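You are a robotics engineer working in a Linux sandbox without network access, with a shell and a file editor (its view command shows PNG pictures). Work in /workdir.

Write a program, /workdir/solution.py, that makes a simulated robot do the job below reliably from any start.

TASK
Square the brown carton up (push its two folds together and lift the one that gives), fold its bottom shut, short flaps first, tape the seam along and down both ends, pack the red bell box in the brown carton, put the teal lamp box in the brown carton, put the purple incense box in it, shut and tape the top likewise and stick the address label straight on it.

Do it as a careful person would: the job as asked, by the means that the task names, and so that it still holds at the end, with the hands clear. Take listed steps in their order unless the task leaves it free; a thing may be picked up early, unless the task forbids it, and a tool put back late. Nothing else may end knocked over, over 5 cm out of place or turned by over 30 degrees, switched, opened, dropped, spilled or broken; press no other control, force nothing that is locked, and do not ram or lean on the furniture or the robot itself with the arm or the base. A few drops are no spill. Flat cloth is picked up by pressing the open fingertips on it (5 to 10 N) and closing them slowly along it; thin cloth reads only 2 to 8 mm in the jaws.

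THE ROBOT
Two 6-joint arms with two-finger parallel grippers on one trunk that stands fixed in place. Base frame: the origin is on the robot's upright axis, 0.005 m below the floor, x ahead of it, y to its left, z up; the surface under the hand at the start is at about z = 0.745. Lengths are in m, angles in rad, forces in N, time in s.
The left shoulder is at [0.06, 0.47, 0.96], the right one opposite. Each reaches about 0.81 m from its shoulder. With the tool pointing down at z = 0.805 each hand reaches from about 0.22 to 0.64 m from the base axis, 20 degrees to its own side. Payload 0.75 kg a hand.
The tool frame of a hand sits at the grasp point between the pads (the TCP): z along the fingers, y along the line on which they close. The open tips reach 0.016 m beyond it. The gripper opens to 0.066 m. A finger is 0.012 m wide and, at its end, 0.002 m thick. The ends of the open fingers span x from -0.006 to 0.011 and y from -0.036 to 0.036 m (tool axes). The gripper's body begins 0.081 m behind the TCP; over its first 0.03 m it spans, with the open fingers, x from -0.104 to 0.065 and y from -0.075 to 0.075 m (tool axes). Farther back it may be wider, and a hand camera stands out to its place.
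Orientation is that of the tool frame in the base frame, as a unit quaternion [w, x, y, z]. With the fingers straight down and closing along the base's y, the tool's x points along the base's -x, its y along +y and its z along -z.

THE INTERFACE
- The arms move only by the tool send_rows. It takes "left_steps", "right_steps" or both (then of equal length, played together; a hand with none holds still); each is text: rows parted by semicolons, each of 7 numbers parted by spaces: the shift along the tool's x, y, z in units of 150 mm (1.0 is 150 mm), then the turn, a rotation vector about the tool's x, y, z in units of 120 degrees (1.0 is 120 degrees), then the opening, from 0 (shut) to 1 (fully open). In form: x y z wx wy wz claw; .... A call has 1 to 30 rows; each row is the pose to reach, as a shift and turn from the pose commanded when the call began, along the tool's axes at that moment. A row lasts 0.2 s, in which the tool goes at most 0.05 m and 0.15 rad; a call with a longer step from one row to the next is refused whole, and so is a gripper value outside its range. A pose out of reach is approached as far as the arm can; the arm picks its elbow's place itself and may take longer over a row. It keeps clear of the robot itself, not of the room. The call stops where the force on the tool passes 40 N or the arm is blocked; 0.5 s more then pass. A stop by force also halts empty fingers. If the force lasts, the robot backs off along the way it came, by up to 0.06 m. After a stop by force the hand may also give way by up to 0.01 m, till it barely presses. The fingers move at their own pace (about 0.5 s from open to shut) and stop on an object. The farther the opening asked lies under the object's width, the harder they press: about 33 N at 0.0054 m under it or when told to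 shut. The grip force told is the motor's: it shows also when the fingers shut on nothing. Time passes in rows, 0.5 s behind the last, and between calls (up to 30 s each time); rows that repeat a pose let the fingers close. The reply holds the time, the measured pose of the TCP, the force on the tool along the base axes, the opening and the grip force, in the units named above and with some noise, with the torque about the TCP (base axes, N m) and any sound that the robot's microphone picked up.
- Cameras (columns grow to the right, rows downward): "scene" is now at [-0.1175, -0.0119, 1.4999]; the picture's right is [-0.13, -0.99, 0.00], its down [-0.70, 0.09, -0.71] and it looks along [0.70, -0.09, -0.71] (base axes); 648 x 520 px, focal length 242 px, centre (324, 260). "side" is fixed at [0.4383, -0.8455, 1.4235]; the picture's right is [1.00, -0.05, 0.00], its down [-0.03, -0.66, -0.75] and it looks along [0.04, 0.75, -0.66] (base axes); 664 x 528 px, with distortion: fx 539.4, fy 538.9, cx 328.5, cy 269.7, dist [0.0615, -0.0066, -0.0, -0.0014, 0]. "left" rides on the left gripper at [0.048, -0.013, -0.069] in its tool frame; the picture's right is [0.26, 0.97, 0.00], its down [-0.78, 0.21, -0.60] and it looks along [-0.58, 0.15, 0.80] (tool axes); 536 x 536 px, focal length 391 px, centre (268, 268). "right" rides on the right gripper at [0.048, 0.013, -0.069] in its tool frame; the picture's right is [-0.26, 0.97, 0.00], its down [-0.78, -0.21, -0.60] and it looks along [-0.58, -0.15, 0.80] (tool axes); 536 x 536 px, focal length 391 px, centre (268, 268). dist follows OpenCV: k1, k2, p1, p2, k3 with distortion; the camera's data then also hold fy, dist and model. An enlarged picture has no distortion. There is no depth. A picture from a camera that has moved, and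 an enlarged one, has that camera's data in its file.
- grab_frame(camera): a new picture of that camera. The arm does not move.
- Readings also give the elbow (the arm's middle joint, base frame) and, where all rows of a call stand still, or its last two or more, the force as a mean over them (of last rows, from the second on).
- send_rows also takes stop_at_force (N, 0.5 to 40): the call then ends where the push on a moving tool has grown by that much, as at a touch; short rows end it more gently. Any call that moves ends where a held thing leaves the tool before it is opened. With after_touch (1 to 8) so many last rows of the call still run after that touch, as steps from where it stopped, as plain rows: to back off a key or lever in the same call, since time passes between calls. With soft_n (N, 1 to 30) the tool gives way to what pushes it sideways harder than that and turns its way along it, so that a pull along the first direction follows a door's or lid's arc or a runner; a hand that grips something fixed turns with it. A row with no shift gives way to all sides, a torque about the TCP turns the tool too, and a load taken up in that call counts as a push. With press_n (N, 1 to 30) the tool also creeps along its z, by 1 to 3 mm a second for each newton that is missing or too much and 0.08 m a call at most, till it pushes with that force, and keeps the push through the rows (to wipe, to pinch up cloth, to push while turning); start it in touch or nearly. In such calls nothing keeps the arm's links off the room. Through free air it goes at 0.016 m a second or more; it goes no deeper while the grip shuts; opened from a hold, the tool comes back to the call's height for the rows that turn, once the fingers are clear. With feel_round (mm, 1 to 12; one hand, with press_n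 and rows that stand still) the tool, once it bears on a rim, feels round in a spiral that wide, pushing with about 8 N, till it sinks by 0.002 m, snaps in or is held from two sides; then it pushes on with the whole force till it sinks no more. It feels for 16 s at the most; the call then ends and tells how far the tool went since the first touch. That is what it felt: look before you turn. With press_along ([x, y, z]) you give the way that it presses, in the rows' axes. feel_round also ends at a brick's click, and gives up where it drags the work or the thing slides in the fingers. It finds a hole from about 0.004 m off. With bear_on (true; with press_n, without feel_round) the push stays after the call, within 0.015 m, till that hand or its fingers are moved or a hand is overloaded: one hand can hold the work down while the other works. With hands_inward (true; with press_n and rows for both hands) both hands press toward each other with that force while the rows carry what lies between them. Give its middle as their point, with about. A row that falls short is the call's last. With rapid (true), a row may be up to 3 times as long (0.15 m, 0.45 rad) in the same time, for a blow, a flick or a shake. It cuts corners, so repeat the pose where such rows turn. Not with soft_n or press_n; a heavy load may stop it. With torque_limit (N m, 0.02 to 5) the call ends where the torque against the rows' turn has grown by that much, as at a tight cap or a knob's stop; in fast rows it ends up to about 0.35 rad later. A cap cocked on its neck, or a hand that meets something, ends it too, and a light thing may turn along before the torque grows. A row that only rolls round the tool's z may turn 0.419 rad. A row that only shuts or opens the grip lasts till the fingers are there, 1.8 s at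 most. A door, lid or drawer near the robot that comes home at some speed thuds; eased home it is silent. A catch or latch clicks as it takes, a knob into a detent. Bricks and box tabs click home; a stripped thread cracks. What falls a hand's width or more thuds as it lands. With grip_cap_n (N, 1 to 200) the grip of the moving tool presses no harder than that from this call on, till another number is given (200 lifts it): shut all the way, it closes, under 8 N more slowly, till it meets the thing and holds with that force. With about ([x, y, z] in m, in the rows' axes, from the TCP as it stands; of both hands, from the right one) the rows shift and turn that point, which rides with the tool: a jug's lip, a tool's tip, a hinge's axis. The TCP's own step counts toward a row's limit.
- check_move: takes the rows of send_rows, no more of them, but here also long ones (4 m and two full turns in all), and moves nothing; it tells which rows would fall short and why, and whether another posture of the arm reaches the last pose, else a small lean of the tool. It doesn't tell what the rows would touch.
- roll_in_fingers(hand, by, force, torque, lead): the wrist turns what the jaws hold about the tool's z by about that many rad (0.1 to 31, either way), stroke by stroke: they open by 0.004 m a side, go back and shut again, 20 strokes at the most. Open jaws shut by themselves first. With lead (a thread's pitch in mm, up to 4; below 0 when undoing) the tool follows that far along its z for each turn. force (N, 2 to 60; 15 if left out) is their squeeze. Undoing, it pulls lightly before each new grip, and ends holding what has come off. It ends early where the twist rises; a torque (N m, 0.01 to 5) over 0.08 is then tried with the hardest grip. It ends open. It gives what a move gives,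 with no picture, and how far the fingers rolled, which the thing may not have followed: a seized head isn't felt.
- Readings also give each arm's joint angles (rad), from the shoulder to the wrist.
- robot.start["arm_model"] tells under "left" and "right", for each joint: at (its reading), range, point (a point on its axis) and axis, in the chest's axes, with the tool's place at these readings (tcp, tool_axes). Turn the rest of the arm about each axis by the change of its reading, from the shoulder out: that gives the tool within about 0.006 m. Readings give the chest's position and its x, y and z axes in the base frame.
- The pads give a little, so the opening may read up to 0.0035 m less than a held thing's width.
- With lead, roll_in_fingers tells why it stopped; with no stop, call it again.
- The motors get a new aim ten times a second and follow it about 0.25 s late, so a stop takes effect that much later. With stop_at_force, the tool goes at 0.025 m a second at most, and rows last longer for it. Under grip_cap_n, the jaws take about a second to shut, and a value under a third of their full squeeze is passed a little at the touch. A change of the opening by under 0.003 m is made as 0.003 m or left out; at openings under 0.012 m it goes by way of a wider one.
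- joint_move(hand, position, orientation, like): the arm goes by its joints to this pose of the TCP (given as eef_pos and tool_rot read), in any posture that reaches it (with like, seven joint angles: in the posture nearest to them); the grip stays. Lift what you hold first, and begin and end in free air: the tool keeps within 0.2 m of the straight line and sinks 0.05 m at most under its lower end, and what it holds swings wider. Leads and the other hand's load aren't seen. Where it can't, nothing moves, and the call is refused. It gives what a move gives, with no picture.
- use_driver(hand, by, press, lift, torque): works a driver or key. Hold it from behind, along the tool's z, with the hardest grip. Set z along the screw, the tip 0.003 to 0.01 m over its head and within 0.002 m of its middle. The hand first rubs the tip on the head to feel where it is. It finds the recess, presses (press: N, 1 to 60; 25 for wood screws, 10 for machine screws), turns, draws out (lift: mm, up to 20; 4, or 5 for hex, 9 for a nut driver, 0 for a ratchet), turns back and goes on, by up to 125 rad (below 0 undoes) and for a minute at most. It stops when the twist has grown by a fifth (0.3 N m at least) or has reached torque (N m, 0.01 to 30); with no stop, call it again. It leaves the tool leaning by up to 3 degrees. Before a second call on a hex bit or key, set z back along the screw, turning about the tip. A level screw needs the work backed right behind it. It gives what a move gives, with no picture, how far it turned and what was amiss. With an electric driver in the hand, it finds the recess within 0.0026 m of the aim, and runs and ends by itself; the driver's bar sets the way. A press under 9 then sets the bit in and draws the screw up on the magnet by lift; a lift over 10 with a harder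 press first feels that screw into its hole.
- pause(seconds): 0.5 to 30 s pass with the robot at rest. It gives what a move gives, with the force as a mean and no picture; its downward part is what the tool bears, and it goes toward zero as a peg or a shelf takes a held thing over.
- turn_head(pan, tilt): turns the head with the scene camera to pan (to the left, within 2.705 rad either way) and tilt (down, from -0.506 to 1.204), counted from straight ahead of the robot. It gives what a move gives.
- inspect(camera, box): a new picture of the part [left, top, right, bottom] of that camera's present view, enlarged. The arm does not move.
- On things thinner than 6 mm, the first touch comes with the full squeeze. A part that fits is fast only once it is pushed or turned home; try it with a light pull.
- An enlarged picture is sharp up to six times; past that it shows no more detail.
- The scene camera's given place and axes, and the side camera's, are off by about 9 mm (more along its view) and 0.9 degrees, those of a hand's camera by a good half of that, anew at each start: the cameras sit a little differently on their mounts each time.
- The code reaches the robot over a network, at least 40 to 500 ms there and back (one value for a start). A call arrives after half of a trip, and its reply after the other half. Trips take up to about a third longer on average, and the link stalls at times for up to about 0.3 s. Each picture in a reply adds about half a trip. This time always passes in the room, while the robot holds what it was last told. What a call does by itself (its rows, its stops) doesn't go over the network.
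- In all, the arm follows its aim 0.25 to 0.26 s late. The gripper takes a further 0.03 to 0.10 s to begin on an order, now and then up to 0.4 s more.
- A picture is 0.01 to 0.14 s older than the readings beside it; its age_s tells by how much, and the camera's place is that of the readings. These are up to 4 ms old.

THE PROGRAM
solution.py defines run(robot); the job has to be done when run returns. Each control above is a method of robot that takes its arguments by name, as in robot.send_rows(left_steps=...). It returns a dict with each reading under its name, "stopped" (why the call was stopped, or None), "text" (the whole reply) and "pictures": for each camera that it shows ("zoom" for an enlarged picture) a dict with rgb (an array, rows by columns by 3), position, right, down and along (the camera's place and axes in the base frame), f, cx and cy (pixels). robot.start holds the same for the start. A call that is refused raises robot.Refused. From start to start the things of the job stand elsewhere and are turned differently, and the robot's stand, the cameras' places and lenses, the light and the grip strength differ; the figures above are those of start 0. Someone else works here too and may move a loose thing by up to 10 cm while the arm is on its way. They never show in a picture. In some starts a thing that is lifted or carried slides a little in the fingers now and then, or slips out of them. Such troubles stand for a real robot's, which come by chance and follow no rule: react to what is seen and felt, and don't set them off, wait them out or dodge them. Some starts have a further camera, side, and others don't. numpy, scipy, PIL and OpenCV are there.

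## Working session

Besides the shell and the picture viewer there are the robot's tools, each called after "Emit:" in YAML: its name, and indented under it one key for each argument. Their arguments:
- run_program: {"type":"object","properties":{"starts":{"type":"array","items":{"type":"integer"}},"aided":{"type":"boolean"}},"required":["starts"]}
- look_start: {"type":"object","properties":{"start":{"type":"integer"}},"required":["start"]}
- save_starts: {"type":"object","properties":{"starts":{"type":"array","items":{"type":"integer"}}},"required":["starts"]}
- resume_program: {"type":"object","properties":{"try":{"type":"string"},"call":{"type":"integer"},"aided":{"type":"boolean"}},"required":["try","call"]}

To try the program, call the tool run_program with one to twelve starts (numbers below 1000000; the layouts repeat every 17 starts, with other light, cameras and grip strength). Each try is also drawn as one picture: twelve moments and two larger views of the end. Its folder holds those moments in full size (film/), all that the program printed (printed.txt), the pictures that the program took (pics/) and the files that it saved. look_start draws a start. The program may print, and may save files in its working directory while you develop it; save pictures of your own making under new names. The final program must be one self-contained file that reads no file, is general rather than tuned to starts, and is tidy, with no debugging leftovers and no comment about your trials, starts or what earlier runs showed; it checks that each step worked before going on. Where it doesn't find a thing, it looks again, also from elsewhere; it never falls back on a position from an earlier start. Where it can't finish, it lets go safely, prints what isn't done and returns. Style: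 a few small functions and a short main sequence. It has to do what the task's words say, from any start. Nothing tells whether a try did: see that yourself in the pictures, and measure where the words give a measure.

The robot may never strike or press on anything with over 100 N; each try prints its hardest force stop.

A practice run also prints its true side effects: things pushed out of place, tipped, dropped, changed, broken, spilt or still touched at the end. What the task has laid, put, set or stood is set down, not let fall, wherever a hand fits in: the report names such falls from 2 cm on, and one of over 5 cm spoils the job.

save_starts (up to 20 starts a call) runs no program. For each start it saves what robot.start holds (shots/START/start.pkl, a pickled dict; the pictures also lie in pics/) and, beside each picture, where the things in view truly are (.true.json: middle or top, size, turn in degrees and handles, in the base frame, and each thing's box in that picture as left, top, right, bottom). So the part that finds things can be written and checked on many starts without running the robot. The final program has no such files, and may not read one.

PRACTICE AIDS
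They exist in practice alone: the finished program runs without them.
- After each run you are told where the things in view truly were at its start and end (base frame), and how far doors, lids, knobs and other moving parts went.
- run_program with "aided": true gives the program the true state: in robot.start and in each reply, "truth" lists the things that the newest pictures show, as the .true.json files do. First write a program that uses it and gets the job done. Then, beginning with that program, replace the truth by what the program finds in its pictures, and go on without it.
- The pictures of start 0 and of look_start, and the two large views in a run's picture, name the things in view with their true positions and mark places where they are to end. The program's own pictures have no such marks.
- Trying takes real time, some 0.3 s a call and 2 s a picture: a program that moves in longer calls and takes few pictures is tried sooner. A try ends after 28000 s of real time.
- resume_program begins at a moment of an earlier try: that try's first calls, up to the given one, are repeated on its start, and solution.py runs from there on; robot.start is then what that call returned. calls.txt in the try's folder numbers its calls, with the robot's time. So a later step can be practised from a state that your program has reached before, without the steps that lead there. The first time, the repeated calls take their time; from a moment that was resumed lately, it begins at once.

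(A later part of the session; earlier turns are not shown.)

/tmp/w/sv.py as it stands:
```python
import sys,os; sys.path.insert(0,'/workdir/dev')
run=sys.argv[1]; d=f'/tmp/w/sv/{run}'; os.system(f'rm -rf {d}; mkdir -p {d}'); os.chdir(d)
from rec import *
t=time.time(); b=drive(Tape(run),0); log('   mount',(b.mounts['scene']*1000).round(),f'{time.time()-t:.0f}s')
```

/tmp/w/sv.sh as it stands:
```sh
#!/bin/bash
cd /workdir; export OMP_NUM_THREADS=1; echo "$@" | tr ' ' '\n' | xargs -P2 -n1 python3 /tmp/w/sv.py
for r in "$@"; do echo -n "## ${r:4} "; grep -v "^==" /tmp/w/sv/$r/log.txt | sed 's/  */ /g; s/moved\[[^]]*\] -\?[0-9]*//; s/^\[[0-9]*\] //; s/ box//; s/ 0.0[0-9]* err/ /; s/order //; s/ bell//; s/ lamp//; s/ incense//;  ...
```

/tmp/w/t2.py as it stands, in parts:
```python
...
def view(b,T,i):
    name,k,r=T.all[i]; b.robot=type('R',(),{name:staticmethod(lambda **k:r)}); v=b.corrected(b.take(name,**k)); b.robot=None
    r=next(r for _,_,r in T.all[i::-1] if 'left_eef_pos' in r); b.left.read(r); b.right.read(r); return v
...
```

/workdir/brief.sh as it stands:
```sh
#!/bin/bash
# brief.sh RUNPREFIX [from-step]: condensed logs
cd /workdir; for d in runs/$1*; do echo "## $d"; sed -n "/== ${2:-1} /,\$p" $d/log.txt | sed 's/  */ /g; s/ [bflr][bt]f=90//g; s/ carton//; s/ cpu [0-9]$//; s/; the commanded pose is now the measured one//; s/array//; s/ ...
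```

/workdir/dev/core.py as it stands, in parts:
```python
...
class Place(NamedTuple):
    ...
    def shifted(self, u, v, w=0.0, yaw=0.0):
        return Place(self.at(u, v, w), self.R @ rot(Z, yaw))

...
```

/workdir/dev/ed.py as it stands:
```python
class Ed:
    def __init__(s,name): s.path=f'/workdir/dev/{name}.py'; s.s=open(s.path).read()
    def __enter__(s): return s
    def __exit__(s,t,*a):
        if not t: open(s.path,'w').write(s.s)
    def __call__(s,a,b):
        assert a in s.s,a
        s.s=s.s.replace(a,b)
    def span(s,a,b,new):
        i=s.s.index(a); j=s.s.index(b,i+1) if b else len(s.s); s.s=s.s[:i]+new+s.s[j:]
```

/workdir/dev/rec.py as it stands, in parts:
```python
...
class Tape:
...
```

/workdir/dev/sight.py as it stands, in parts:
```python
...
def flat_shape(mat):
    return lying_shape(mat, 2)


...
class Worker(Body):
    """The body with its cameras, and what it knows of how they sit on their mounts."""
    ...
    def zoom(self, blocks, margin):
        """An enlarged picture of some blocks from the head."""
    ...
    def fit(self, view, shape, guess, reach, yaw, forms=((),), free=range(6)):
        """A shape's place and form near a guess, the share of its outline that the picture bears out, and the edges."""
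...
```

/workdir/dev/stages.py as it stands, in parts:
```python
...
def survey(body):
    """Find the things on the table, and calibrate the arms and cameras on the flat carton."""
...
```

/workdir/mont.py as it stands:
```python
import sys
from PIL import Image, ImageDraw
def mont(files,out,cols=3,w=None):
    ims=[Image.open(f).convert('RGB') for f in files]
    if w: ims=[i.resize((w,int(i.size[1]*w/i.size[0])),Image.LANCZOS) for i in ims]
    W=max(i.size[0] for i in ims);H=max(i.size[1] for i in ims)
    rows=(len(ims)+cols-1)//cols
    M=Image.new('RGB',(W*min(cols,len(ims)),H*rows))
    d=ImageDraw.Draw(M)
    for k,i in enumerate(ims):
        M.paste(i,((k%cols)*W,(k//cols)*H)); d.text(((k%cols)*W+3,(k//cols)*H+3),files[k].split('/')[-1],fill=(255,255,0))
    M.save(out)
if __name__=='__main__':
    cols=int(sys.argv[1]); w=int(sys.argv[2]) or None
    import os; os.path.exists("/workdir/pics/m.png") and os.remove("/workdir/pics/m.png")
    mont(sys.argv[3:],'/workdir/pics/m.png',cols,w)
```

```bash
cd /workdir && sed -i 's/^run=sys.argv\[1\]; d=f.\/tmp\/w\/sv\/{run}./RUN=sys.argv[1]; d=f"\/tmp\/w\/sv\/{RUN}"/; s/Tape(run)/Tape(RUN)/' /tmp/w/sv.py && cat /tmp/w/sv.py && time /tmp/w/sv.sh 094_start45 092_start45 094_start35 094_start46; grep gauge /tmp/w/sv/094_start45/log.txt /tmp/w/sv/092_start45/log.txt runs/09[24]_start45/log.txt
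```

```text
import sys,os; sys.path.insert(0,'/workdir/dev')
RUN=sys.argv[1]; d=f"/tmp/w/sv/{RUN}"; os.system(f'rm -rf {d}; mkdir -p {d}'); os.chdir(d)
from rec import *
t=time.time(); b=drive(Tape(RUN),0); log('   mount',(b.mounts['scene']*1000).round(),f'{time.time()-t:.0f}s')
## start45 teal [0.71] [25 1] -1 |board [0.81] |flat [0.78] [6 0] 1 0 |board [0.74] |red [0.89] [-1 1] 1 |teal [0.93] [-1 1] 0 |purple [0.95] [0 1] -0 |gun [0.88] [0 0] 1 | mount [-9. 10. 7. -2. 11. -2.] 109s|
## start45 teal [0.7] [25 1] -1 |board [0.81] |flat [0.76] [6 0] 1 0 |board [0.81] |red [0.91] [-1 1] 0 |teal [0.93] [-1 1] 0 |purple [0.9] [0 1] 0 |gun [0.84] [0 0] 1 | mount [-10. 11. 7. -2. 11. -2.] 108s|
## start35 teal [0.75] [-4 8] 1 |board [0.8] |flat [0.83] [ 8 10] 1 0 |board [0.82] |red [0.91] [ 2 -1] -0 |teal [0.96] [ 2 -1] -0 |purple [0.99] [ 1 -2] -1 |gun [0.9] [-2 0] -0 | mount [ 1. 10. -4. 7. 7. -0.] 114s|
## start46 teal [0.8] [ 0 -15] -1 |board [0.67] |flat [0.63] [ 7 -15] -0 0 |board [0.78] |red [0.96] [ 0 -2] -0 |teal [0.91] [ 0 -1] -1 |purple [0.99] [ 0 -2] -1 |gun [0.86] | mount [ -3. -4. -7. -13. -10. -6.] 110s|
/tmp/w/sv/094_start45/log.txt:   gauge [ 5.  -1.5  3.7] -0.02 [-5.  0. -0.] [ 6. -4.  0.]
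/tmp/w/sv/092_start45/log.txt:   gauge [ 4.6 -1.   3.1] -0.0 [-5. -1.  0.] [ 6. -3.  0.]
runs/092_start45/log.txt:   gauge [ 4.6 -1.1  3.1] -0.01 [-5. -1.  0.] [ 6. -3.  0.]
runs/094_start45/log.txt:   gauge [ 8.4 -5.4  3. ] -0.32 [-8.  3.  0.] [ 7. -6. -0.]
real	3m43.854s
user	7m16.226s
sys	0m3.157s
```

Emit:
run_program:
  starts: [35,40,45,46,37,39]
  aided: true

```text
start 35: the program ran to its end; ended at 706 s after 243 calls; force stops 0; side effects: order gun is still touched; picture: runs/096_start35/film.png
truly, at the start (base frame, m): brown carton middle [0.416, -0.099, 0.736], turned -95.0 degrees; red bell box middle [0.521, 0.23, 0.784], turned -94.0 degrees; brown carton inside top [0.371, -0.095, 0.823], turned -95.0 degrees; teal lamp box middle [0.514, 0.131, 0.776], turned -94.0 degrees; purple incense box middle [0.603, 0.175, 0.764], turned -94.0 degrees; address label middle [0.378, 0.19, 0.821], turned -94.0 degrees; brown carton left bottom flap middle [0.329, -0.057, 0.743], turned to 0.0 degrees (shut 90.0, open 0.0); brown carton front bottom flap middle [0.322, -0.091, 0.736], turned to 0.0 degrees (shut 90.0, open 0.0); brown carton left wall middle [0.418, -0.064, 0.743], turned to 2.0 degrees (shut 90.0, open 0.0); label feeder middle [0.404, 0.189, 0.784], turned -94.0 degrees; brown carton back bottom flap middle [0.309, -0.261, 0.746], turned to 0.0 degrees (shut 90.0, open 0.0); brown carton left top flap middle [0.508, -0.071, 0.743], turned to 0.0 degrees (shut 90.0, open 0.0); brown carton back wall middle [0.402, -0.268, 0.746], turned to 178.0 degrees (shut 90.0, open 0.0); brown carton front top flap middle [0.509, -0.106, 0.736], turned to 0.0 degrees (shut 90.0, open 0.0); order board middle [0.473, 0.184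, 0.74], turned -94.0 degrees; brown carton back top flap middle [0.496, -0.276, 0.746], turned to 0.0 degrees (shut 90.0, open 0.0)
truly, at the end (base frame, m): brown carton middle [0.312, -0.126, 0.871], turned -75.0 degrees; red bell box middle [0.521, 0.23, 0.784], turned -94.0 degrees; brown carton inside top [0.396, -0.103, 0.915], turned -75.0 degrees; teal lamp box middle [0.514, 0.131, 0.776], turned -94.0 degrees; purple incense box middle [0.603, 0.175, 0.764], turned -94.0 degrees; address label middle [0.378, 0.19, 0.821], turned -94.0 degrees; red tape gun middle [0.412, -0.17, 1.064], turned 104.0 degrees; brown carton right bottom flap middle [0.419, -0.181, 0.917], turned to 90.0 degrees (shut 90.0, open 0.0); brown carton back bottom flap middle [0.44, -0.097, 0.921], turned to 90.3 degrees (shut 90.0, open 0.0); brown carton front bottom flap middle [0.354, -0.114, 0.921], turned to 90.3 degrees (shut 90.0, open 0.0); brown carton left bottom flap middle [0.375, -0.03, 0.917], turned to 90.0 degrees (shut 90.0, open 0.0); brown carton right wall middle [0.429, -0.223, 0.871], turned to 87.9 degrees (shut 90.0, open 0.0); brown carton back wall middle [0.481, -0.086, 0.871], turned to 92.1 degrees (shut 90.0, open 0.0); brown carton left wall middle [0.365, 0.012, 0.871], turned to 87.9 degrees (shut 90.0, open 0.0); brown carton right top flap middle [0.429, -0.224, 0.781], turned to -0.7 degrees (shut 90.0, open 0.0); brown carton back top flap middle [0.481, -0.086, 0.777], turned to 0.8 degrees (shut 90.0, open 0.0)
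truly, parts that move: brown carton left bottom flap turns from 90 (shut) to 0 (open) degrees: 0 at the start, 0 to 104.9 on the way, 90 at the end; brown carton front bottom flap turns from 90 (shut) to 0 (open) degrees: 0 at the start, -2.8 to 90.3 on the way, 90.3 at the end; brown carton left wall turns from 90 (shut) to 0 (open) degrees: 2 at the start, 2 to 135 on the way, 87.9 at the end; brown carton back bottom flap turns from 90 (shut) to 0 (open) degrees: 0 at the start, -5.1 to 90.3 on the way, 90.3 at the end; brown carton left top flap turns from 90 (shut) to 0 (open) degrees: 0 at the start, 0 to 0 on the way, -0 at the end; brown carton back wall turns from 90 (shut) to 0 (open) degrees: 178 at the start, 45 to 178 on the way, 92.1 at the end; brown carton front top flap turns from 90 (shut) to 0 (open) degrees: 0 at the start, -1.7 to 1.5 on the way, 0.2 at the end; brown carton back top flap turns from 90 (shut) to 0 (open) degrees: 0 at the start, 0 to 2.1 on the way, 0.8 at the end

start 40: the program ran to its end; ended at 1801 s after 587 calls; force stops 6, the hardest at 40 N; side effects: none; picture: runs/096_start40/film.png
truly, at the start (base frame, m): brown carton middle [0.436, -0.104, 0.743], turned -94.0 degrees; red bell box middle [0.556, 0.175, 0.791], turned -97.0 degrees; brown carton inside top [0.392, -0.101, 0.83], turned -94.0 degrees; teal lamp box middle [0.545, 0.075, 0.783], turned -97.0 degrees; purple incense box middle [0.635, 0.115, 0.771], turned -97.0 degrees; address label middle [0.411, 0.141, 0.829], turned -97.0 degrees; brown carton back bottom flap middle [0.331, -0.267, 0.753], turned to 0.0 degrees (shut 90.0, open 0.0); brown carton back wall middle [0.425, -0.274, 0.753], turned to 178.0 degrees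 (shut 90.0, open 0.0); brown carton front bottom flap middle [0.343, -0.098, 0.743], turned to 0.0 degrees (shut 90.0, open 0.0); brown carton left bottom flap middle [0.349, -0.063, 0.75], turned to 0.0 degrees (shut 90.0, open 0.0); brown carton left wall middle [0.439, -0.069, 0.75], turned to 2.0 degrees (shut 90.0, open 0.0); brown carton back top flap middle [0.518, -0.28, 0.753], turned to 0.0 degrees (shut 90.0, open 0.0); label feeder middle [0.437, 0.138, 0.791], turned -97.0 degrees; brown carton front top flap middle [0.53, -0.111, 0.743], turned to 0.0 degrees (shut 90.0, open 0.0); brown carton left top flap middle [0.528, -0.076, 0.75], turned to 0.0 degrees (shut 90.0, open 0.0); order board middle [0.506, 0.13, 0.747], turned -97.0 degrees
truly, at the end (base frame, m): brown carton middle [0.49, -0.089, 0.794], turned -67.0 degrees; red bell box middle [0.445, -0.053, 0.786], turned -66.0 degrees; brown carton inside top [0.41, -0.124, 0.749], turned -67.0 degrees; teal lamp box middle [0.466, -0.11, 0.775], turned -156.0 degrees; purple incense box middle [0.369, -0.113, 0.766], turned -68.0 degrees; address label middle [0.37, -0.137, 0.846], turned -155.0 degrees; brown carton right top flap middle [0.441, -0.199, 0.84], turned to 91.3 degrees (shut 90.0, open 0.0); brown carton right wall middle [0.46, -0.238, 0.794], turned to 87.7 degrees (shut 90.0, open 0.0); red tape gun middle [0.506, -0.522, 0.782], turned 4.0 degrees; brown carton back top flap middle [0.373, -0.147, 0.844], turned to 90.2 degrees (shut 90.0, open 0.0); brown carton front top flap middle [0.45, -0.106, 0.844], turned to 90.2 degrees (shut 90.0, open 0.0); tape gun board middle [0.539, -0.523, 0.747], turned -93.0 degrees; brown carton back wall middle [0.333, -0.164, 0.794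], turned to 92.3 degrees (shut 90.0, open 0.0); label feeder middle [0.437, 0.139, 0.791], turned -97.0 degrees
truly, parts that move: brown carton back bottom flap turns from 90 (shut) to 0 (open) degrees: 0 at the start, -2.2 to 90.3 on the way, 90 at the end; brown carton back wall turns from 90 (shut) to 0 (open) degrees: 178 at the start, 45 to 178 on the way, 92.3 at the end; brown carton front bottom flap turns from 90 (shut) to 0 (open) degrees: 0 at the start, -0.7 to 90.3 on the way, 90 at the end; brown carton left bottom flap turns from 90 (shut) to 0 (open) degrees: 0 at the start, 0 to 105.3 on the way, 89.7 at the end; brown carton left wall turns from 90 (shut) to 0 (open) degrees: 2 at the start, 2 to 135 on the way, 87.7 at the end; brown carton back top flap turns from 90 (shut) to 0 (open) degrees: 0 at the start, -0.8 to 90.3 on the way, 90.2 at the end; brown carton front top flap turns from 90 (shut) to 0 (open) degrees: 0 at the start, -1.4 to 90.3 on the way, 90.2 at the end; brown carton left top flap turns from 90 (shut) to 0 (open) degrees: 0 at the start, 0 to 100.5 on the way, 89.9 at the end

start 45: the program ran to its end; ended at 1253 s after 418 calls; force stops 3, the hardest at 43 N; side effects: boxed lamp is still touched; picture: runs/096_start45/film.png
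truly, at the start (base frame, m): brown carton middle [0.415, -0.123, 0.747], turned -114.0 degrees; red bell box middle [0.55, 0.154, 0.795], turned -104.0 degrees; brown carton inside top [0.374, -0.105, 0.834], turned -114.0 degrees; teal lamp box middle [0.526, 0.057, 0.788], turned -104.0 degrees; purple incense box middle [0.62, 0.085, 0.776], turned -104.0 degrees; address label middle [0.402, 0.139, 0.833], turned -104.0 degrees; red tape gun middle [0.333, -0.532, 0.787], turned -15.0 degrees; tape gun board middle [0.351, -0.54, 0.752], turned -103.0 degrees; brown carton right top flap middle [0.414, -0.347, 0.75], turned to -0.0 degrees (shut 90.0, open 0.0); brown carton back top flap middle [0.432, -0.316, 0.757], turned to 0.0 degrees (shut 90.0, open 0.0); brown carton back wall middle [0.346, -0.278, 0.757], turned to 178.0 degrees (shut 90.0, open 0.0); brown carton back bottom flap middle [0.26, -0.24, 0.757], turned to 0.0 degrees (shut 90.0, open 0.0); brown carton front top flap middle [0.5, -0.161, 0.747], turned to 0.0 degrees (shut 90.0, open 0.0)
truly, at the end (base frame, m): brown carton middle [0.51, -0.198, 0.798], turned -61.0 degrees; red bell box middle [0.462, -0.168, 0.79], turned -60.0 degrees; brown carton inside top [0.435, -0.241, 0.753], turned -61.0 degrees; teal lamp box middle [0.525, 0.128, 0.787], turned -104.0 degrees; purple incense box middle [0.62, 0.085, 0.776], turned -104.0 degrees; address label middle [0.402, 0.139, 0.833], turned -104.0 degrees; order board middle [0.494, 0.116, 0.752], turned -104.0 degrees; label feeder middle [0.427, 0.133, 0.795], turned -104.0 degrees; brown carton right top flap middle [0.495, -0.349, 0.888], turned to 0.0 degrees (shut 90.0, open 0.0); brown carton back top flap middle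 [0.361, -0.288, 0.892], turned to -0.0 degrees (shut 90.0, open 0.0); brown carton left wall middle [0.376, -0.137, 0.798], turned to 88.0 degrees (shut 90.0, open 0.0); brown carton left top flap middle [0.376, -0.137, 0.888], turned to 0.0 degrees (shut 90.0, open 0.0); brown carton front top flap middle [0.51, -0.198, 0.892], turned to -0.2 degrees (shut 90.0, open 0.0); brown carton left bottom flap middle [0.399, -0.174, 0.751], turned to 89.9 degrees (shut 90.0, open 0.0); brown carton right wall middle [0.495, -0.35, 0.798], turned to 88.0 degrees (shut 90.0, open 0.0); brown carton front bottom flap middle [0.473, -0.219, 0.747], turned to 90.2 degrees (shut 90.0, open 0.0)
truly, parts that move: brown carton right top flap turns from 90 (shut) to 0 (open) degrees: -0 at the start, -0 to -0 on the way, 0 at the end; brown carton back top flap turns from 90 (shut) to 0 (open) degrees: 0 at the start, -2.7 to 1.3 on the way, -0 at the end; brown carton back wall turns from 90 (shut) to 0 (open) degrees: 178 at the start, 45 to 178 on the way, 92 at the end; brown carton back bottom flap turns from 90 (shut) to 0 (open) degrees: 0 at the start, -0.5 to 90.3 on the way, 90.2 at the end; brown carton front top flap turns from 90 (shut) to 0 (open) degrees: 0 at the start, -0.7 to 1.2 on the way, -0.2 at the end; brown carton left wall turns from 90 (shut) to 0 (open) degrees: 2 at the start, 2 to 135 on the way, 88 at the end; brown carton left bottom flap turns from 90 (shut) to 0 (open) degrees: 0 at the start, 0 to 107.7 on the way, 89.9 at the end; brown carton front bottom flap turns from 90 (shut) to 0 (open) degrees: 0 at the start, -0.5 to 90.3 on the way, 90.2 at the end

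start 46: the program ran to its end; ended at 1674 s after 528 calls; force stops 0; side effects: none; picture: runs/096_start46/film.png
truly, at the start (base frame, m): brown carton middle [0.385, -0.217, 0.742], turned -91.0 degrees; red bell box middle [0.514, 0.124, 0.79], turned -99.0 degrees; brown carton inside top [0.341, -0.217, 0.829], turned -91.0 degrees; teal lamp box middle [0.497, 0.025, 0.782], turned -99.0 degrees; purple incense box middle [0.589, 0.061, 0.77], turned -99.0 degrees; address label middle [0.367, 0.098, 0.827], turned -99.0 degrees; brown carton left wall middle [0.386, -0.182, 0.749], turned to 2.0 degrees (shut 90.0, open 0.0); brown carton left bottom flap middle [0.296, -0.181, 0.749], turned to 0.0 degrees (shut 90.0, open 0.0); brown carton front bottom flap middle [0.292, -0.216, 0.742], turned to 0.0 degrees (shut 90.0, open 0.0); brown carton back wall middle [0.383, -0.387, 0.752], turned to 178.0 degrees (shut 90.0, open 0.0); brown carton back bottom flap middle [0.29, -0.386, 0.752], turned to 0.0 degrees (shut 90.0, open 0.0); brown carton left top flap middle [0.476, -0.183, 0.749], turned to 0.0 degrees (shut 90.0, open 0.0); brown carton front top flap middle [0.479, -0.218, 0.742], turned to 0.0 degrees (shut 90.0, open 0.0); brown carton back top flap middle [0.477, -0.388, 0.752], turned to 0.0 degrees (shut 90.0, open 0.0)
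truly, at the end (base frame, m): brown carton middle [0.428, -0.128, 0.792], turned -63.0 degrees; red bell box middle [0.381, -0.095, 0.785], turned -64.0 degrees; brown carton inside top [0.35, -0.167, 0.748], turned -63.0 degrees; teal lamp box middle [0.406, -0.148, 0.774], turned -154.0 degrees; purple incense box middle [0.307, -0.156, 0.765], turned -65.0 degrees; address label middle [0.31, -0.179, 0.845], turned -153.0 degrees; brown carton right top flap middle [0.385, -0.241, 0.838], turned to 91.7 degrees (shut 90.0, open 0.0); brown carton right wall middle [0.406, -0.279, 0.792], turned to 87.9 degrees (shut 90.0, open 0.0); lantern plinth middle [0.798, -0.359, 1.425], turned -99.0 degrees; brown carton back top flap middle [0.314, -0.192, 0.843], turned to 90.2 degrees (shut 90.0, open 0.0); brown carton front top flap middle [0.389, -0.148, 0.843], turned to 90.2 degrees (shut 90.0, open 0.0); lantern parts board middle [0.827, -0.364, 1.361], turned -99.0 degrees
truly, parts that move: brown carton left wall turns from 90 (shut) to 0 (open) degrees: 2 at the start, 2 to 135 on the way, 87.9 at the end; brown carton left bottom flap turns from 90 (shut) to 0 (open) degrees: 0 at the start, 0 to 105.2 on the way, 89.7 at the end; brown carton front bottom flap turns from 90 (shut) to 0 (open) degrees: 0 at the start, -3.3 to 90.3 on the way, 90 at the end; brown carton back wall turns from 90 (shut) to 0 (open) degrees: 178 at the start, 45 to 178 on the way, 92.1 at the end; brown carton back bottom flap turns from 90 (shut) to 0 (open) degrees: 0 at the start, -5.1 to 90.3 on the way, 90 at the end; brown carton left top flap turns from 90 (shut) to 0 (open) degrees: 0 at the start, 0 to 100.4 on the way, 89.9 at the end; brown carton front top flap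 turns from 90 (shut) to 0 (open) degrees: 0 at the start, -0.7 to 90.3 on the way, 90.2 at the end; brown carton back top flap turns from 90 (shut) to 0 (open) degrees: 0 at the start, -1.1 to 90.3 on the way, 90.2 at the end

start 37: the program ran to its end; ended at 802 s after 243 calls; force stops 2, the hardest at 51 N; side effects: carton back bottom is still touched; carton front bottom is still touched; picture: runs/096_start37/film.png
truly, at the start (base frame, m): brown carton middle [0.44, -0.085, 0.735], turned -83.0 degrees; red bell box middle [0.528, 0.228, 0.783], turned -94.0 degrees; brown carton inside top [0.395, -0.09, 0.822], turned -83.0 degrees; teal lamp box middle [0.521, 0.128, 0.775], turned -94.0 degrees; purple incense box middle [0.609, 0.172, 0.763], turned -94.0 degrees; address label middle [0.384, 0.188, 0.82], turned -94.0 degrees; brown carton left bottom flap middle [0.346, -0.061, 0.742], turned to 0.0 degrees (shut 90.0, open 0.0); brown carton front bottom flap middle [0.346, -0.096, 0.735], turned to 0.0 degrees (shut 90.0, open 0.0); brown carton left wall middle [0.435, -0.05, 0.742], turned to 2.0 degrees (shut 90.0, open 0.0); brown carton back bottom flap middle [0.368, -0.265, 0.745], turned to 0.0 degrees (shut 90.0, open 0.0); label feeder middle [0.41, 0.186, 0.783], turned -94.0 degrees; brown carton left top flap middle [0.524, -0.038, 0.742], turned to 0.0 degrees (shut 90.0, open 0.0); brown carton back wall middle [0.461, -0.253, 0.745], turned to 178.0 degrees (shut 90.0, open 0.0); brown carton front top flap middle [0.533, -0.073, 0.735], turned to 0.0 degrees (shut 90.0, open 0.0); order board middle [0.479, 0.181, 0.739], turned -94.0 degrees
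truly, at the end (base frame, m): brown carton middle [0.311, -0.153, 0.87], turned -69.0 degrees; red bell box middle [0.528, 0.228, 0.783], turned -94.0 degrees; brown carton inside top [0.392, -0.123, 0.914], turned -69.0 degrees; teal lamp box middle [0.521, 0.128, 0.775], turned -94.0 degrees; purple incense box middle [0.609, 0.172, 0.763], turned -94.0 degrees; address label middle [0.384, 0.188, 0.82], turned -94.0 degrees; brown carton left bottom flap middle [0.364, -0.051, 0.917], turned to 89.7 degrees (shut 90.0, open 0.0); brown carton front bottom flap middle [0.351, -0.138, 0.922], turned to 88.0 degrees (shut 90.0, open 0.0); brown carton back bottom flap middle [0.434, -0.111, 0.922], turned to 88.4 degrees (shut 90.0, open 0.0); brown carton left wall middle [0.35, -0.01, 0.87], turned to 88.8 degrees (shut 90.0, open 0.0); brown carton back wall middle [0.474, -0.095, 0.87], turned to 91.2 degrees (shut 90.0, open 0.0); brown carton right bottom flap middle [0.421, -0.198, 0.916], turned to 90.2 degrees (shut 90.0, open 0.0); brown carton left top flap middle [0.35, -0.01, 0.78], turned to -0.0 degrees (shut 90.0, open 0.0); brown carton front top flap middle [0.311, -0.153, 0.776], turned to 0.6 degrees (shut 90.0, open 0.0); brown carton back top flap middle [0.474, -0.095, 0.776], turned to 0.5 degrees (shut 90.0, open 0.0); label feeder middle [0.41, 0.186, 0.783], turned -94.0 degrees
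truly, parts that move: brown carton left bottom flap turns from 90 (shut) to 0 (open) degrees: 0 at the start, -1 to 108.2 on the way, 89.7 at the end; brown carton front bottom flap turns from 90 (shut) to 0 (open) degrees: 0 at the start, -0.4 to 90.3 on the way, 88 at the end; brown carton left wall turns from 90 (shut) to 0 (open) degrees: 2 at the start, 2 to 135 on the way, 88.8 at the end; brown carton back bottom flap turns from 90 (shut) to 0 (open) degrees: 0 at the start, -1.1 to 90.3 on the way, 88.4 at the end; brown carton left top flap turns from 90 (shut) to 0 (open) degrees: 0 at the start, 0 to 0 on the way, -0 at the end; brown carton back wall turns from 90 (shut) to 0 (open) degrees: 178 at the start, 45 to 178 on the way, 91.2 at the end; brown carton front top flap turns from 90 (shut) to 0 (open) degrees: 0 at the start, -0.9 to 1.1 on the way, 0.6 at the end; brown carton back top flap turns from 90 (shut) to 0 (open) degrees: 0 at the start, -0.1 to 2.1 on the way, 0.5 at the end

start 39: the program ran to its end; ended at 1511 s after 509 calls; force stops 0; side effects: order label is still touched; picture: runs/096_start39/film.png
truly, at the start (base frame, m): brown carton middle [0.407, -0.077, 0.741], turned -79.0 degrees; red bell box middle [0.443, 0.223, 0.789], turned -86.0 degrees; brown carton inside top [0.363, -0.086, 0.828], turned -79.0 degrees; teal lamp box middle [0.449, 0.123, 0.781], turned -86.0 degrees; purple incense box middle [0.531, 0.178, 0.769], turned -86.0 degrees; address label middle [0.306, 0.164, 0.826], turned -86.0 degrees; label feeder middle [0.332, 0.166, 0.789], turned -86.0 degrees; brown carton front bottom flap middle [0.315, -0.095, 0.741], turned to 0.0 degrees (shut 90.0, open 0.0);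 brown carton left bottom flap middle [0.312, -0.059, 0.748], turned to 0.0 degrees (shut 90.0, open 0.0); brown carton back bottom flap middle [0.346, -0.262, 0.751], turned to 0.0 degrees (shut 90.0, open 0.0); brown carton left wall middle [0.4, -0.043, 0.748], turned to 2.0 degrees (shut 90.0, open 0.0); brown carton back wall middle [0.438, -0.244, 0.751], turned to 178.0 degrees (shut 90.0, open 0.0); brown carton right bottom flap middle [0.356, -0.295, 0.744], turned to -0.0 degrees (shut 90.0, open 0.0); order board middle [0.401, 0.17, 0.745], turned -86.0 degrees; brown carton right wall middle [0.445, -0.279, 0.744], turned to 2.0 degrees (shut 90.0, open 0.0); brown carton left top flap middle [0.489, -0.026, 0.748], turned to 0.0 degrees (shut 90.0, open 0.0)
truly, at the end (base frame, m): brown carton middle [0.459, -0.058, 0.792], turned -63.0 degrees; red bell box middle [0.413, -0.025, 0.784], turned -63.0 degrees; brown carton inside top [0.382, -0.097, 0.747], turned -63.0 degrees; teal lamp box middle [0.437, -0.078, 0.773], turned -153.0 degrees; purple incense box middle [0.341, -0.089, 0.764], turned -63.0 degrees; address label middle [0.339, -0.112, 0.857], turned -152.0 degrees; brown carton back top flap middle [0.346, -0.122, 0.842], turned to 90.2 degrees (shut 90.0, open 0.0); brown carton left top flap middle [0.349, -0.029, 0.838], turned to 89.9 degrees (shut 90.0, open 0.0); brown carton right top flap middle [0.418, -0.17, 0.837], turned to 91.7 degrees (shut 90.0, open 0.0); brown carton back wall middle [0.307, -0.141, 0.792], turned to 91.8 degrees (shut 90.0, open 0.0); brown carton front top flap middle [0.421, -0.077, 0.842], turned to 90.2 degrees (shut 90.0, open 0.0); brown carton left wall middle [0.328, 0.009, 0.792], turned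 to 88.2 degrees (shut 90.0, open 0.0); brown carton back bottom flap middle [0.346, -0.122, 0.741], turned to 90.0 degrees (shut 90.0, open 0.0); brown carton right wall middle [0.439, -0.208, 0.792], turned to 88.2 degrees (shut 90.0, open 0.0); brown carton right bottom flap middle [0.418, -0.17, 0.745], turned to 89.7 degrees (shut 90.0, open 0.0); brown carton left bottom flap middle [0.349, -0.029, 0.745], turned to 89.7 degrees (shut 90.0, open 0.0)
truly, parts that move: brown carton front bottom flap turns from 90 (shut) to 0 (open) degrees: 0 at the start, -1 to 90.3 on the way, 90 at the end; brown carton left bottom flap turns from 90 (shut) to 0 (open) degrees: 0 at the start, 0 to 108.2 on the way, 89.7 at the end; brown carton back bottom flap turns from 90 (shut) to 0 (open) degrees: 0 at the start, -11.6 to 90.3 on the way, 90 at the end; brown carton left wall turns from 90 (shut) to 0 (open) degrees: 2 at the start, 2 to 135 on the way, 88.2 at the end; brown carton back wall turns from 90 (shut) to 0 (open) degrees: 178 at the start, 45 to 178 on the way, 91.8 at the end; brown carton right bottom flap turns from 90 (shut) to 0 (open) degrees: -0 at the start, -0 to 150 on the way, 89.7 at the end; brown carton right wall turns from 90 (shut) to 0 (open) degrees: 2 at the start, 2 to 135 on the way, 88.2 at the end; brown carton left top flap turns from 90 (shut) to 0 (open) degrees: 0 at the start, 0 to 100.5 on the way, 89.9 at the end
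```

```bash
cd /workdir; ./odd.sh 096 | cut -c1-230
```

```text
## 096_start35
[11] teal lamp box [0.72] moved[-90 10] -3 0.06 err[-4 9] 1
[13] flat [0.83] moved[11 -4] -0 err[8 10] 1 0
[231] tape gun in the hand [0.55, 0.63] moved[6 7] -7 err[-2 1 0] -3
FAILED Failed('the right hand cannot reach its work') allow:402 < follow:430 < move:417 < go:420 < roll:417 < tape_left_half:462 < lay_tape:478 [0.312, -0.126, 0.871] y-75.0 t90 lw=88
0:6 1:87 2:112 3:161 4:206 5:227
## 096_start37
[11] teal lamp box [0.83] moved[-73 13] -3 0.06 err[-8 -5] 1
[13] order board [0.53, 0.54] moved[-4 14] -0
[15] flat [0.57, 0.5] moved[-5 14] 12 err[11 -5] 2 0
[87] order board [0.56, 0.58] moved[-3 -4] -1
[91] tape gun [0.71] moved[28 -37] 9 err[3 -15] 0
[100] lying [0.49, 0.5] moved[-1 0] 0 2.2 err[-1 0] 0 0 lw=2
[118] lying [0.61, 0.64] moved[80 1] 0 79.7 err[4 -32] 0 0 lw=70
[120] lying [0.63] moved[0 0] 0 79.7 err[4 -33] 0 0 lw=70
[133] standing [0.63] moved[-6 14] -5 79.2 err[15 -2 0] -6 90
[150] standing [0.65] moved[6 -11] 4 83.7 err[8 -2 0] -2 90 lw=82
[169] standing [0.58, 0.59] moved[-4 3] -1 89.2 err[6 -2 0] -1 90 lw=87
[190] standing [0.57, 0.59] moved[7 0] -0 91.2 err[10 -7 0] -2 90 lbf=107 lw=88 rbf=99
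[222] tape gun [0.75] moved[0 0] -0 err[3 -15] -0
[225] lift:367: stopped in row 9 (right hand): 45 N
[227] lift:367: stopped (right hand): 51 N stopped (right hand): 51 N
FAILED Failed('the tape gun is not in the hand') check:288 < find_held_gun:401 < lay_tape:472 [0.311, -0.153, 0.87] y-69.0 t90 bbf=88 fbf=88 lw=89
0:6 1:92 2:119 3:170 4:217 5:241
## 096_start39
[11] teal lamp box [0.8] moved[-79 -58] 5 0.06 err[-7 6] 1
[13] flat [0.79] moved[-28 23] 7 err[-5 7] -0 0
[136] standing [0.81] moved[24 -19] -0 79.0 err[2 -1 0] -0 90
chose tape_left_end [0, -0.07, 35, 38] room -1 cpu 0
[261] tape gun [0.57, 0.94] moved[5 -5] -0 err[1 0] -0
[279] lying [0.83] moved[3 -6] 1 91.9 err[2 -6] 0 180
[432] tape gun [0.6, 0.59] moved[6 -10] 2 err[3 -4] 2
FAILED Failed('the left hand cannot reach its work') allow:402 < follow:430 < move:417 < go:420 < dab_label:610 < stick_label:621 [0.459, -0.058, 0.792] y-63.0 t90 lw=88 rtf=92
0:6 1:94 2:122 3:154 4:199 5:220 6:253 7:263 8:292 9:380 10:426 11:451 12:484 13:493
## 096_start40
[12] teal lamp box [0.58, 0.59] moved[-26 25] -6 0.06 err[-20 1] 1
[114] slide_flat:94: stopped in row 11 (right hand): 40 N
[116] slide_flat:94: stopped (right hand): 40 N stopped (right hand): 40 N
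[121] slide_flat:94: stopped in row 11 (right hand): 40 N
[123] slide_flat:94: stopped (right hand): 40 N stopped (right hand): 40 N
[128] slide_flat:94: stopped in row 11 (right hand): 40 N
[131] slide_flat:94: stopped in row 2 (right hand): 40 N
[327] standing [0.49, 0.6] moved[1 2] 2 87.6 err[-1 1 -1] 0 90
[558] tape gun [0.86] moved[8 -8] 6 err[0 0] 0
[560] standing [0.55, 0.56] moved[0 0] 0 91.9 err[0 -1 -1] 1 90
0:6 1:89 2:176 3:210 4:260 5:281 6:318 7:328 8:357 9:447 10:493 11:517 12:551 13:561 end:587
## 096_start45
[11] teal lamp box [0.71] moved[-8 51] -15 0.06 err[25 1] -1
[13] flat [0.77] moved[-24 13] -10 err[6 0] 1 0
[95] slide_flat:94: stopped in row 11 (right hand): 43 N
[137] standing [0.82] moved[18 -1] 1 78.8 err[-2 1 4] 1 90
[226] tape gun in the hand [0.64] moved[-5 -13] 1 err[-4 0 6] 13
[271] tape gun in the hand [0.68] moved[4 -2] 2 err[-4 0 5] 33
[272] standing [0.73] moved[12 11] 10 88.0 err[-2 0 4] 0 90
[308] lower_gun:489: stopped in row 24 (right hand): 40 N
[310] lower_gun:489: stopped (right hand): 40 N stopped (right hand): 40 N
[313] tape gun [0.8] moved[13 -11] 13 err[1 -1] 1
[331] lying [0.82] moved[3 -8] 2 92.0 err[-1 -5] -0 180
chose <lambda> [90, 0, 60] room 0 cpu 0
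[379] teal lamp box [0.72] moved[-7 42] 19 0.06 err[46 0] 23
[383] teal lamp box [0.55, 0.53] moved[-12 -43] 48 0.06 err[2 4] -20
chose <lambda> [0, 28, 60] room 0 cpu 0
chose <lambda> [0, 0, 42] room 0 cpu 0
chose <lambda> [0, 0, 42] room 0 cpu 0
chose <lambda> [0, 0, 42] room 0 cpu 0
[416] teal lamp box [0.59, 0.91] moved[0 0] 0 0.06 err[-1 1] 1
FAILED Failed('the teal lamp box is not in the hand') check:288 < pick:533 < pass_on:544 < insist:328 < pack:579 [0.51, -0.198, 0.798] y-61.0 t90 lw=88
0:6 1:92 2:123 3:155 4:202 5:223 6:304 7:315 8:344
## 096_start46
[11] teal lamp box [0.8] moved[40 -3] -10 0.06 err[0 -15] -1
[13] flat [0.63] moved[33 11] 9 err[7 -15] -0 0
[129] standing [0.68] moved[22 -2] -0 72.9 err[0 1 0] -1 90 btf=2
[276] standing [0.57, 0.6] moved[0 0] 1 87.4 err[-1 1 0] -0 90 rbf=92
[293] lying [0.86] moved[2 -6] 2 92.3 err[1 -5] -0 180 lw=88
[501] standing [0.6, 0.62] moved[0 -1] -1 91.5 err[0 -1 1] 0 90 rtf=92
0:6 1:90 2:115 3:165 4:212 5:233 6:267 7:277 8:307 9:394 10:437 11:458 12:492 13:502 end:528
```

```bash
cd /workdir && head -20 runs/096_start37/log.txt | cut -c1-200; python3 /tmp/w/cal.py 096_start37 2>&1 | tail -30 | cut -c1-250; cat /tmp/w/cal.py; ls runs/096_start37/p | tr '\n' ' '
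```

```text
== 0 survey call 6 t=3
[11] teal lamp box [0.83] moved[-73  13] -3 0.06 err[-8 -5] 1 
[13] order board [0.53, 0.54] moved[-4 14] -0  
[15] flat carton [0.57, 0.5] moved[-5 14] 12 err[11 -5] 2 0 
   gauge [ 2.1 -1.3 -0.4] 0.18 [-3. -2. -0.] [ 2. -0.  0.]
[87] order board [0.56, 0.58] moved[-3 -4] -1  
[88] red bell box [0.98] moved[-51 -36] -1 0.075 err[1 2] -1 
[89] teal lamp box [0.99] moved[ 51 -35] 0 0.06 err[1 1] -0 
[90] purple incense box [0.89] moved[ 1 50] 1 0.036 err[1 0] 0 
[91] tape gun [0.71] moved[ 28 -37] 9 err[  3 -15] 0 
== 1 square call 92 t=331
   chose push_open [0.1, 16, 0] room 14 cpu 0
[100] lying carton [0.49, 0.5] moved[-1  0] 0 2.2 err[-1  0] 0 0 lw=2
[118] lying carton [0.61, 0.64] moved[80  1] 0 79.7 err[  4 -32] 0 0 lw=70
== 2 set_square call 119 t=443
   chose work_at (array([ 0.32, -0.06]), 26, 'az', -68) room 13 cpu 3
[120] lying carton [0.63] moved[0 0] 0 79.7 err[  4 -33] 0 0 lw=70
   chose stand_up [0.05, 14] room 20 cpu 0
[133] standing carton [0.63] moved[-6 14] -5 79.2 err[15 -2  0] -6 90 
[150] standing carton [0.65] moved[  6 -11] 4 83.7 err[ 8 -2  0] -2 90 lw=82
096_start37
[[-0.5, 0.3, 0.3, 0.4, -0.6, 1.3], [1.2, 0.0, 0.4, -0.8, -0.2, 0.4], [-0.5, -0.4, -0.1, 0.4, -0.1, 0.0], [0.5, -0.3, -2.4, -0.0, 1.1, 1.0], [0.4, -0.2, 0.8, -0.5, -0.8, -0.6], [-0.9, -0.3, -0.4, -0.9, 0.4, 1.9]]
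407/427:0.31 332/355:0.27 338/366:0.23 393/417:0.40 350/358:0.24 422/442:0.29 329/339:0.36 306/321:0.23 421/455:0.27 313/328:0.17 446/453:0.38 453/465:0.27 471/485:0.26 478/500:0.57 384/390:0.46 467/487:0.28 386/398:0.70 433/439:0.22 511/518:0.51
import sys,os; sys.path.insert(0,'/workdir/dev')
from rec import *
import inspect
src=inspect.getsource(sight.calibrate).replace("    for arm in body.arms:\n        arm.halt()","    global DBG; DBG=locals()\n    for arm in body.arms:\n        arm.halt()"); exec(src,sight.__dict__)
class Done(Exception): pass
def cal(b,mat): sight.calibrate(b,mat); raise Done
stages.calibrate=cal
for run in sys.argv[1:]:
    T=Tape(run); b=Worker(T)
    try: survey(b)
    except Done: pass
    D=sight.DBG; print(run); print(D['x'].reshape(-1,6).round(1)[:6].tolist())
    print(' '.join(f"{len(e.pixels)}/{e.sought}:{np.median(abs(e.misfit(v,D['blocks']))):.2f}" for e,v in zip(D['edges'],D['views'])))
    for i,v in enumerate(D['views']): draw(v,D['blocks'],[],f'/tmp/w/cal/{run}_{i:02d}.png')
011.png 012.png 013.png 014.png 015.png 086.png 087.png 088.png 089.png 090.png 091.png 099.png 100.png 117.png 118.png 120.png 133.png 150.png 168.png 169.png 189.png 190.png 215.png 216.png 222.png 
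```

```bash
cd /workdir && python3 mont.py 3 520 runs/096_start37/p/{015,087,091,118,190,222}.png
```

```text
(no output)
```

View /workdir/pics/m.png

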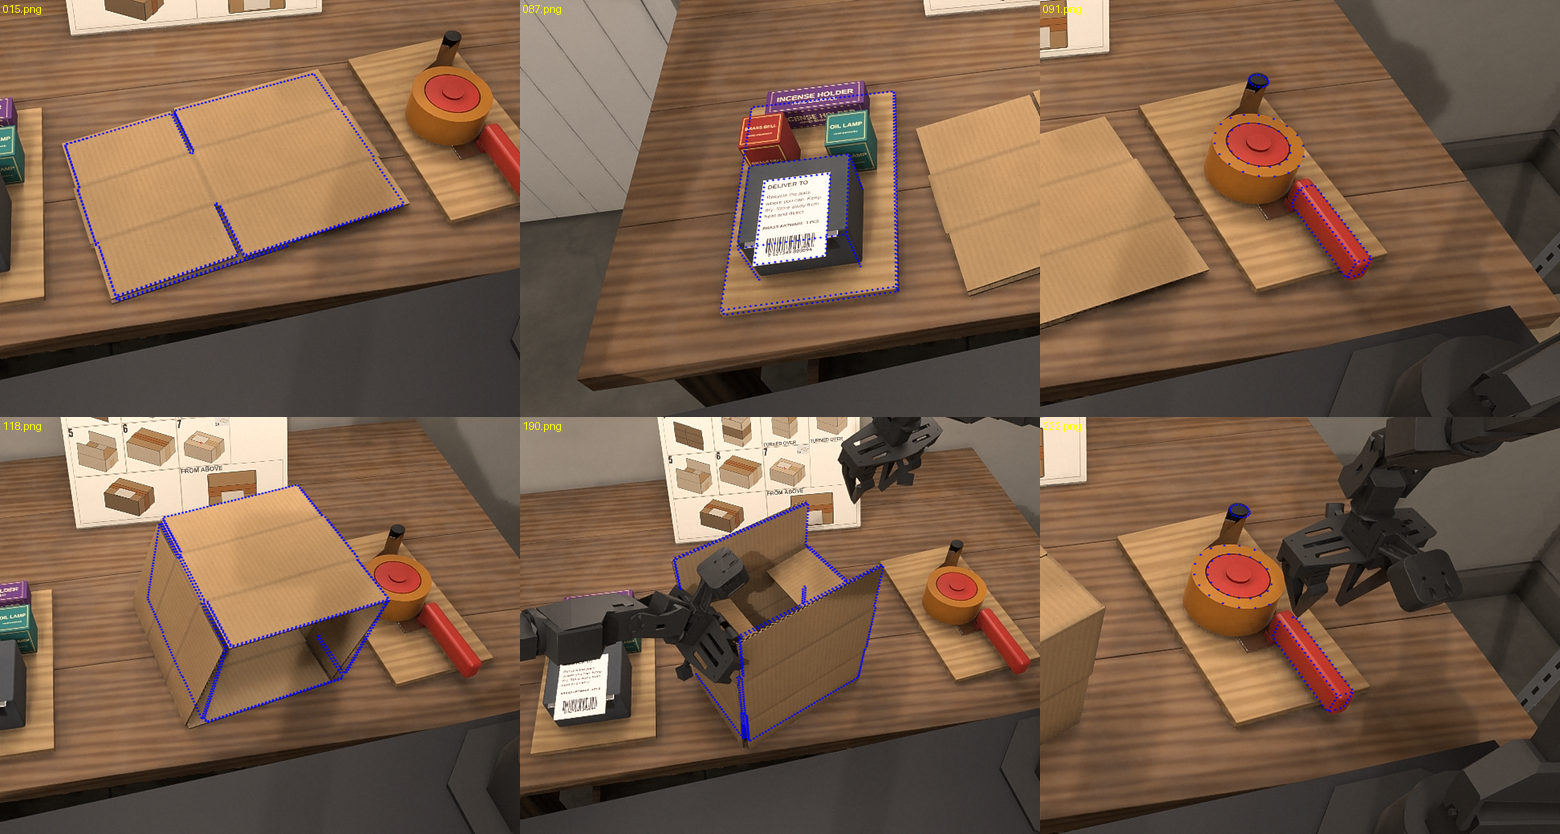

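```bash
cd /workdir && cat > /tmp/w/ov.py <<'E'
import sys,os; sys.path.insert(0,'/workdir/dev')
from rec import *
class Done(Exception): pass
def cal(b,mat):
    ov=b.zoom(flat_shape(mat),0.02); out=[]
    for h in np.linspace(-.05,.05,11):
        (P,),s,e=b.fit(ov,flat_shape,mat.shifted(0,0,h),0.06,9); out.append(f'{s:.2f}/{P.p[2]*1000:.0f}/{np.degrees(np.arccos(P.R[2,2])):.1f}')
    print(R_,round(mat.p[2]*1000),*out); raise Done
stages.calibrate=cal
for R_ in sys.argv[1:]:
    b=Worker(Tape(R_))
    try: survey(b)
    except Done: pass
E
export OMP_NUM_THREADS=1; echo 096_start{35,37,39,40,45,46} 088_start{34,36,38} | tr ' ' '\n' | xargs -P2 -n1 python3 /tmp/w/ov.py
```

```text
096_start35 735 0.67/697/3.7 0.68/697/3.7 0.66/710/1.8 0.78/734/1.0 0.78/734/1.0 0.78/734/1.0 0.78/734/1.0 0.67/739/3.0 0.65/745/3.6 0.57/748/4.6 0.63/754/4.8
096_start37 729 0.65/689/6.8 0.66/690/6.6 0.65/717/3.2 0.66/718/3.1 0.69/727/2.1 0.69/727/2.1 0.91/750/1.2 0.92/750/1.2 0.92/750/1.2 0.92/750/1.2 0.62/754/2.3
096_start39 741 0.78/714/3.2 0.74/717/3.0 0.88/740/0.6 0.88/740/0.6 0.88/740/0.6 0.88/740/0.6 0.88/740/0.6 0.88/740/0.6 0.68/750/4.2 0.68/764/2.2 0.60/776/2.8
096_start40 726 0.68/705/2.6 0.64/695/2.6 0.65/703/1.6 0.78/727/1.0 0.91/728/0.5 0.91/728/0.5 0.91/728/0.5 0.91/728/0.5 0.60/760/1.9 0.56/761/1.8 0.54/741/4.4
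096_start45 765 0.67/735/4.0 0.78/763/0.9 0.79/763/0.9 0.79/763/0.9 0.79/763/0.9 0.78/763/0.9 0.78/763/0.9 0.78/763/0.9 0.62/775/2.6 0.67/794/1.8 0.60/824/1.2
096_start46 736 0.74/708/4.5 0.73/709/4.4 0.74/714/3.7 0.84/739/1.0 0.84/739/1.0 0.84/739/1.0 0.84/739/1.0 0.84/739/1.0 0.84/739/1.0 0.69/760/1.8 0.68/761/3.5
088_start34 759 0.72/730/3.2 0.71/731/2.9 0.68/738/2.0 0.88/759/0.4 0.88/759/0.4 0.88/759/0.4 0.88/759/0.4 0.88/759/0.4 0.77/768/1.9 0.73/785/0.1 0.70/777/5.0
088_start36 748 0.77/718/3.0 0.72/722/2.2 0.94/745/1.0 0.95/745/1.0 0.95/745/1.0 0.94/745/1.0 0.95/745/1.0 0.95/745/1.0 0.73/763/2.3 0.67/780/1.9 0.70/783/1.7
088_start38 726 0.73/700/2.8 0.73/700/2.8 0.66/712/1.1 0.85/726/0.8 0.85/726/0.8 0.85/726/0.8 0.87/726/0.8 0.85/726/0.8 0.63/746/2.7 0.66/755/0.6 0.62/747/4.7
```

```bash
cd /workdir && python3 - <<'E'
import sys; sys.path.insert(0,'dev')
from ed import Ed
with Ed('sight') as e:
    e('''def sightings(body, arm, mat):''','''def fit_flat(body, view, mat):
    """The share and edges of the flat carton in a picture whose camera may be off, most of all along its view."""
    fits = [body.fit(view, flat_shape, mat.shifted(0, 0, height), 0.06, 9) for height in np.linspace(-0.04, 0.04, 9)]
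    return max(fits, key=lambda fit: fit[1])[1:]


def sightings(body, arm, mat):''')
    e('''            fits = [body.fit(view, flat_shape, mat.shifted(0, 0, height), 0.06, 9) for height in np.linspace(-0.03, 0.03, 7)]
            _, share, edges = max(fits, key=lambda fit: fit[1])
''','''            share, edges = fit_flat(body, view, mat)
''')
    e('seen + [body.fit(overview, flat_shape, mat, 0.008, 1)]','seen + [fit_flat(body, overview, mat)]')
E
./brief.sh 096_start35 2 170; cat tr.sh; cat /tmp/w/m3.py
```

```text
## runs/096_start35
== 2 set_square call 112 t=362
 chose work_at (([0.29, -0.06]), 22, 'az', -72) room 13
[113] lying [0.91] m[-3 -2] 0 68.9 err[0 0] -1 0 
 chose stand_up [0, -15] room 15
[126] standing [0.74] m[9 -2] 0 70.7 err[0 1 1] -1 90 
[144] standing [0.87] m[-2 -3] -0 92.2 err[0 0 1] 0 90 lw=92
[160] standing [0.84] m[-1 1] -0 89.1 err[1 0 1] -0 90 lw=89
== 3 fold_flaps call 161 t=487
[180] standing [0.72] m[1 1] -1 89.2 err[4 0 1] -1 90 lbf=104 lw=88 rbf=98
 chose <lambda> 34 room 26
[205] standing [0.75] m[4 4] -2 88.3 err[0 1 1] -0 90 lw=88
== 4 take_gun call 206 t=618
 chose <lambda> 0 room 19
[211] tape gun [0.91] m[0 0] -0 err[-2 1] -0 
== 5 lay_tape call 227 t=662
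[231] tape gun in the hand [0.55, 0.63] m[6 7] -7 err[-2 1 0] -3 
[232] standing [0.75] m[0 0] -0 88.4 err[0 1 1] -0 90 lw=88
[235] rips 1 fk 134,-1,-40 -70 true 136,-3,-42 -70 dh 1,2,-1 F9,-5,-7
[236] rips 1 fk 131,-2,-8 -71 true 134,-3,-21 -67 dh 0,1,0 F7,-5,-18
[238] rips 1 fk 109,-1,29 -8 true 112,5,27 -7 dh 0,0,-1 F0,0,-14
[240] rips 6 fk -3,-1,12 -10 true -8,0,13 -11 dh 0,-1,-1 F-2,-10,4
FAILED Failed('the right hand cannot reach its work') allow:402 < follow:430 < move:417 < go:420 < roll:417 < tape_left_half:462 < lay_tape:478 [0.312, -0.126, 0.871] y-7
#!/bin/bash
# tr.sh RUN A Z: condensed trace
awk -v a=$2 -v z=$3 '$1>=a && $1<=z' /workdir/runs/$1/trace.txt | sed -E 's/^([0-9]+) [0-9]+ /\1 /; s/ +/ /g; s/\[ /[/g; s/ \| [lr] F/ /g; s/0\.([0-9]+)/.\1/g; s/,//g; s/ t90//' | awk '{k=$0; sub(/^[0-9]+ [^ ]+ \[[^]]*\]/,"",k); sub(/\[[^]]*\]/,"",k); if(k!=p) print; p=k}' | cut -c1-${4:-130}
import sys; sys.path.insert(0,'/workdir/dev')
from plan import *
for s in eval(sys.argv[1]):
    b=world(s); b.work=flat_shape(b.mat); b.park(b.left); b.park(b.right); print(s,round(az(b.mat)),end=' ')
    step=partial(push_open,force=15)
    try:
        o=b.choose(step,itertools.product(flat_places(b), (0.1, 0.08, 0.06), (16, 23), (0, 15, -15))); print((o[0].within(b.mat).p[:2]*1000).round(),o[1:],round(1000*b.rehearse(step,o)),end=' ')
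    except Failed: print('none'); continue
    b.mat=o[0].shifted(o[1]+.03,0); b.angle=72
    def bottom(d,spot): gs=[spot.shifted(x,0) for x in (-0.02, -0.01, 0, 0.01, 0.02, 0.03)]; stand_at(d,next((g for g in gs if has_room(d,g,d.angle)),gs[-1])); shear(d, spot); seal(d)
    diag(b,bottom,list(spots(b,2*HALF+FLAP)))
```

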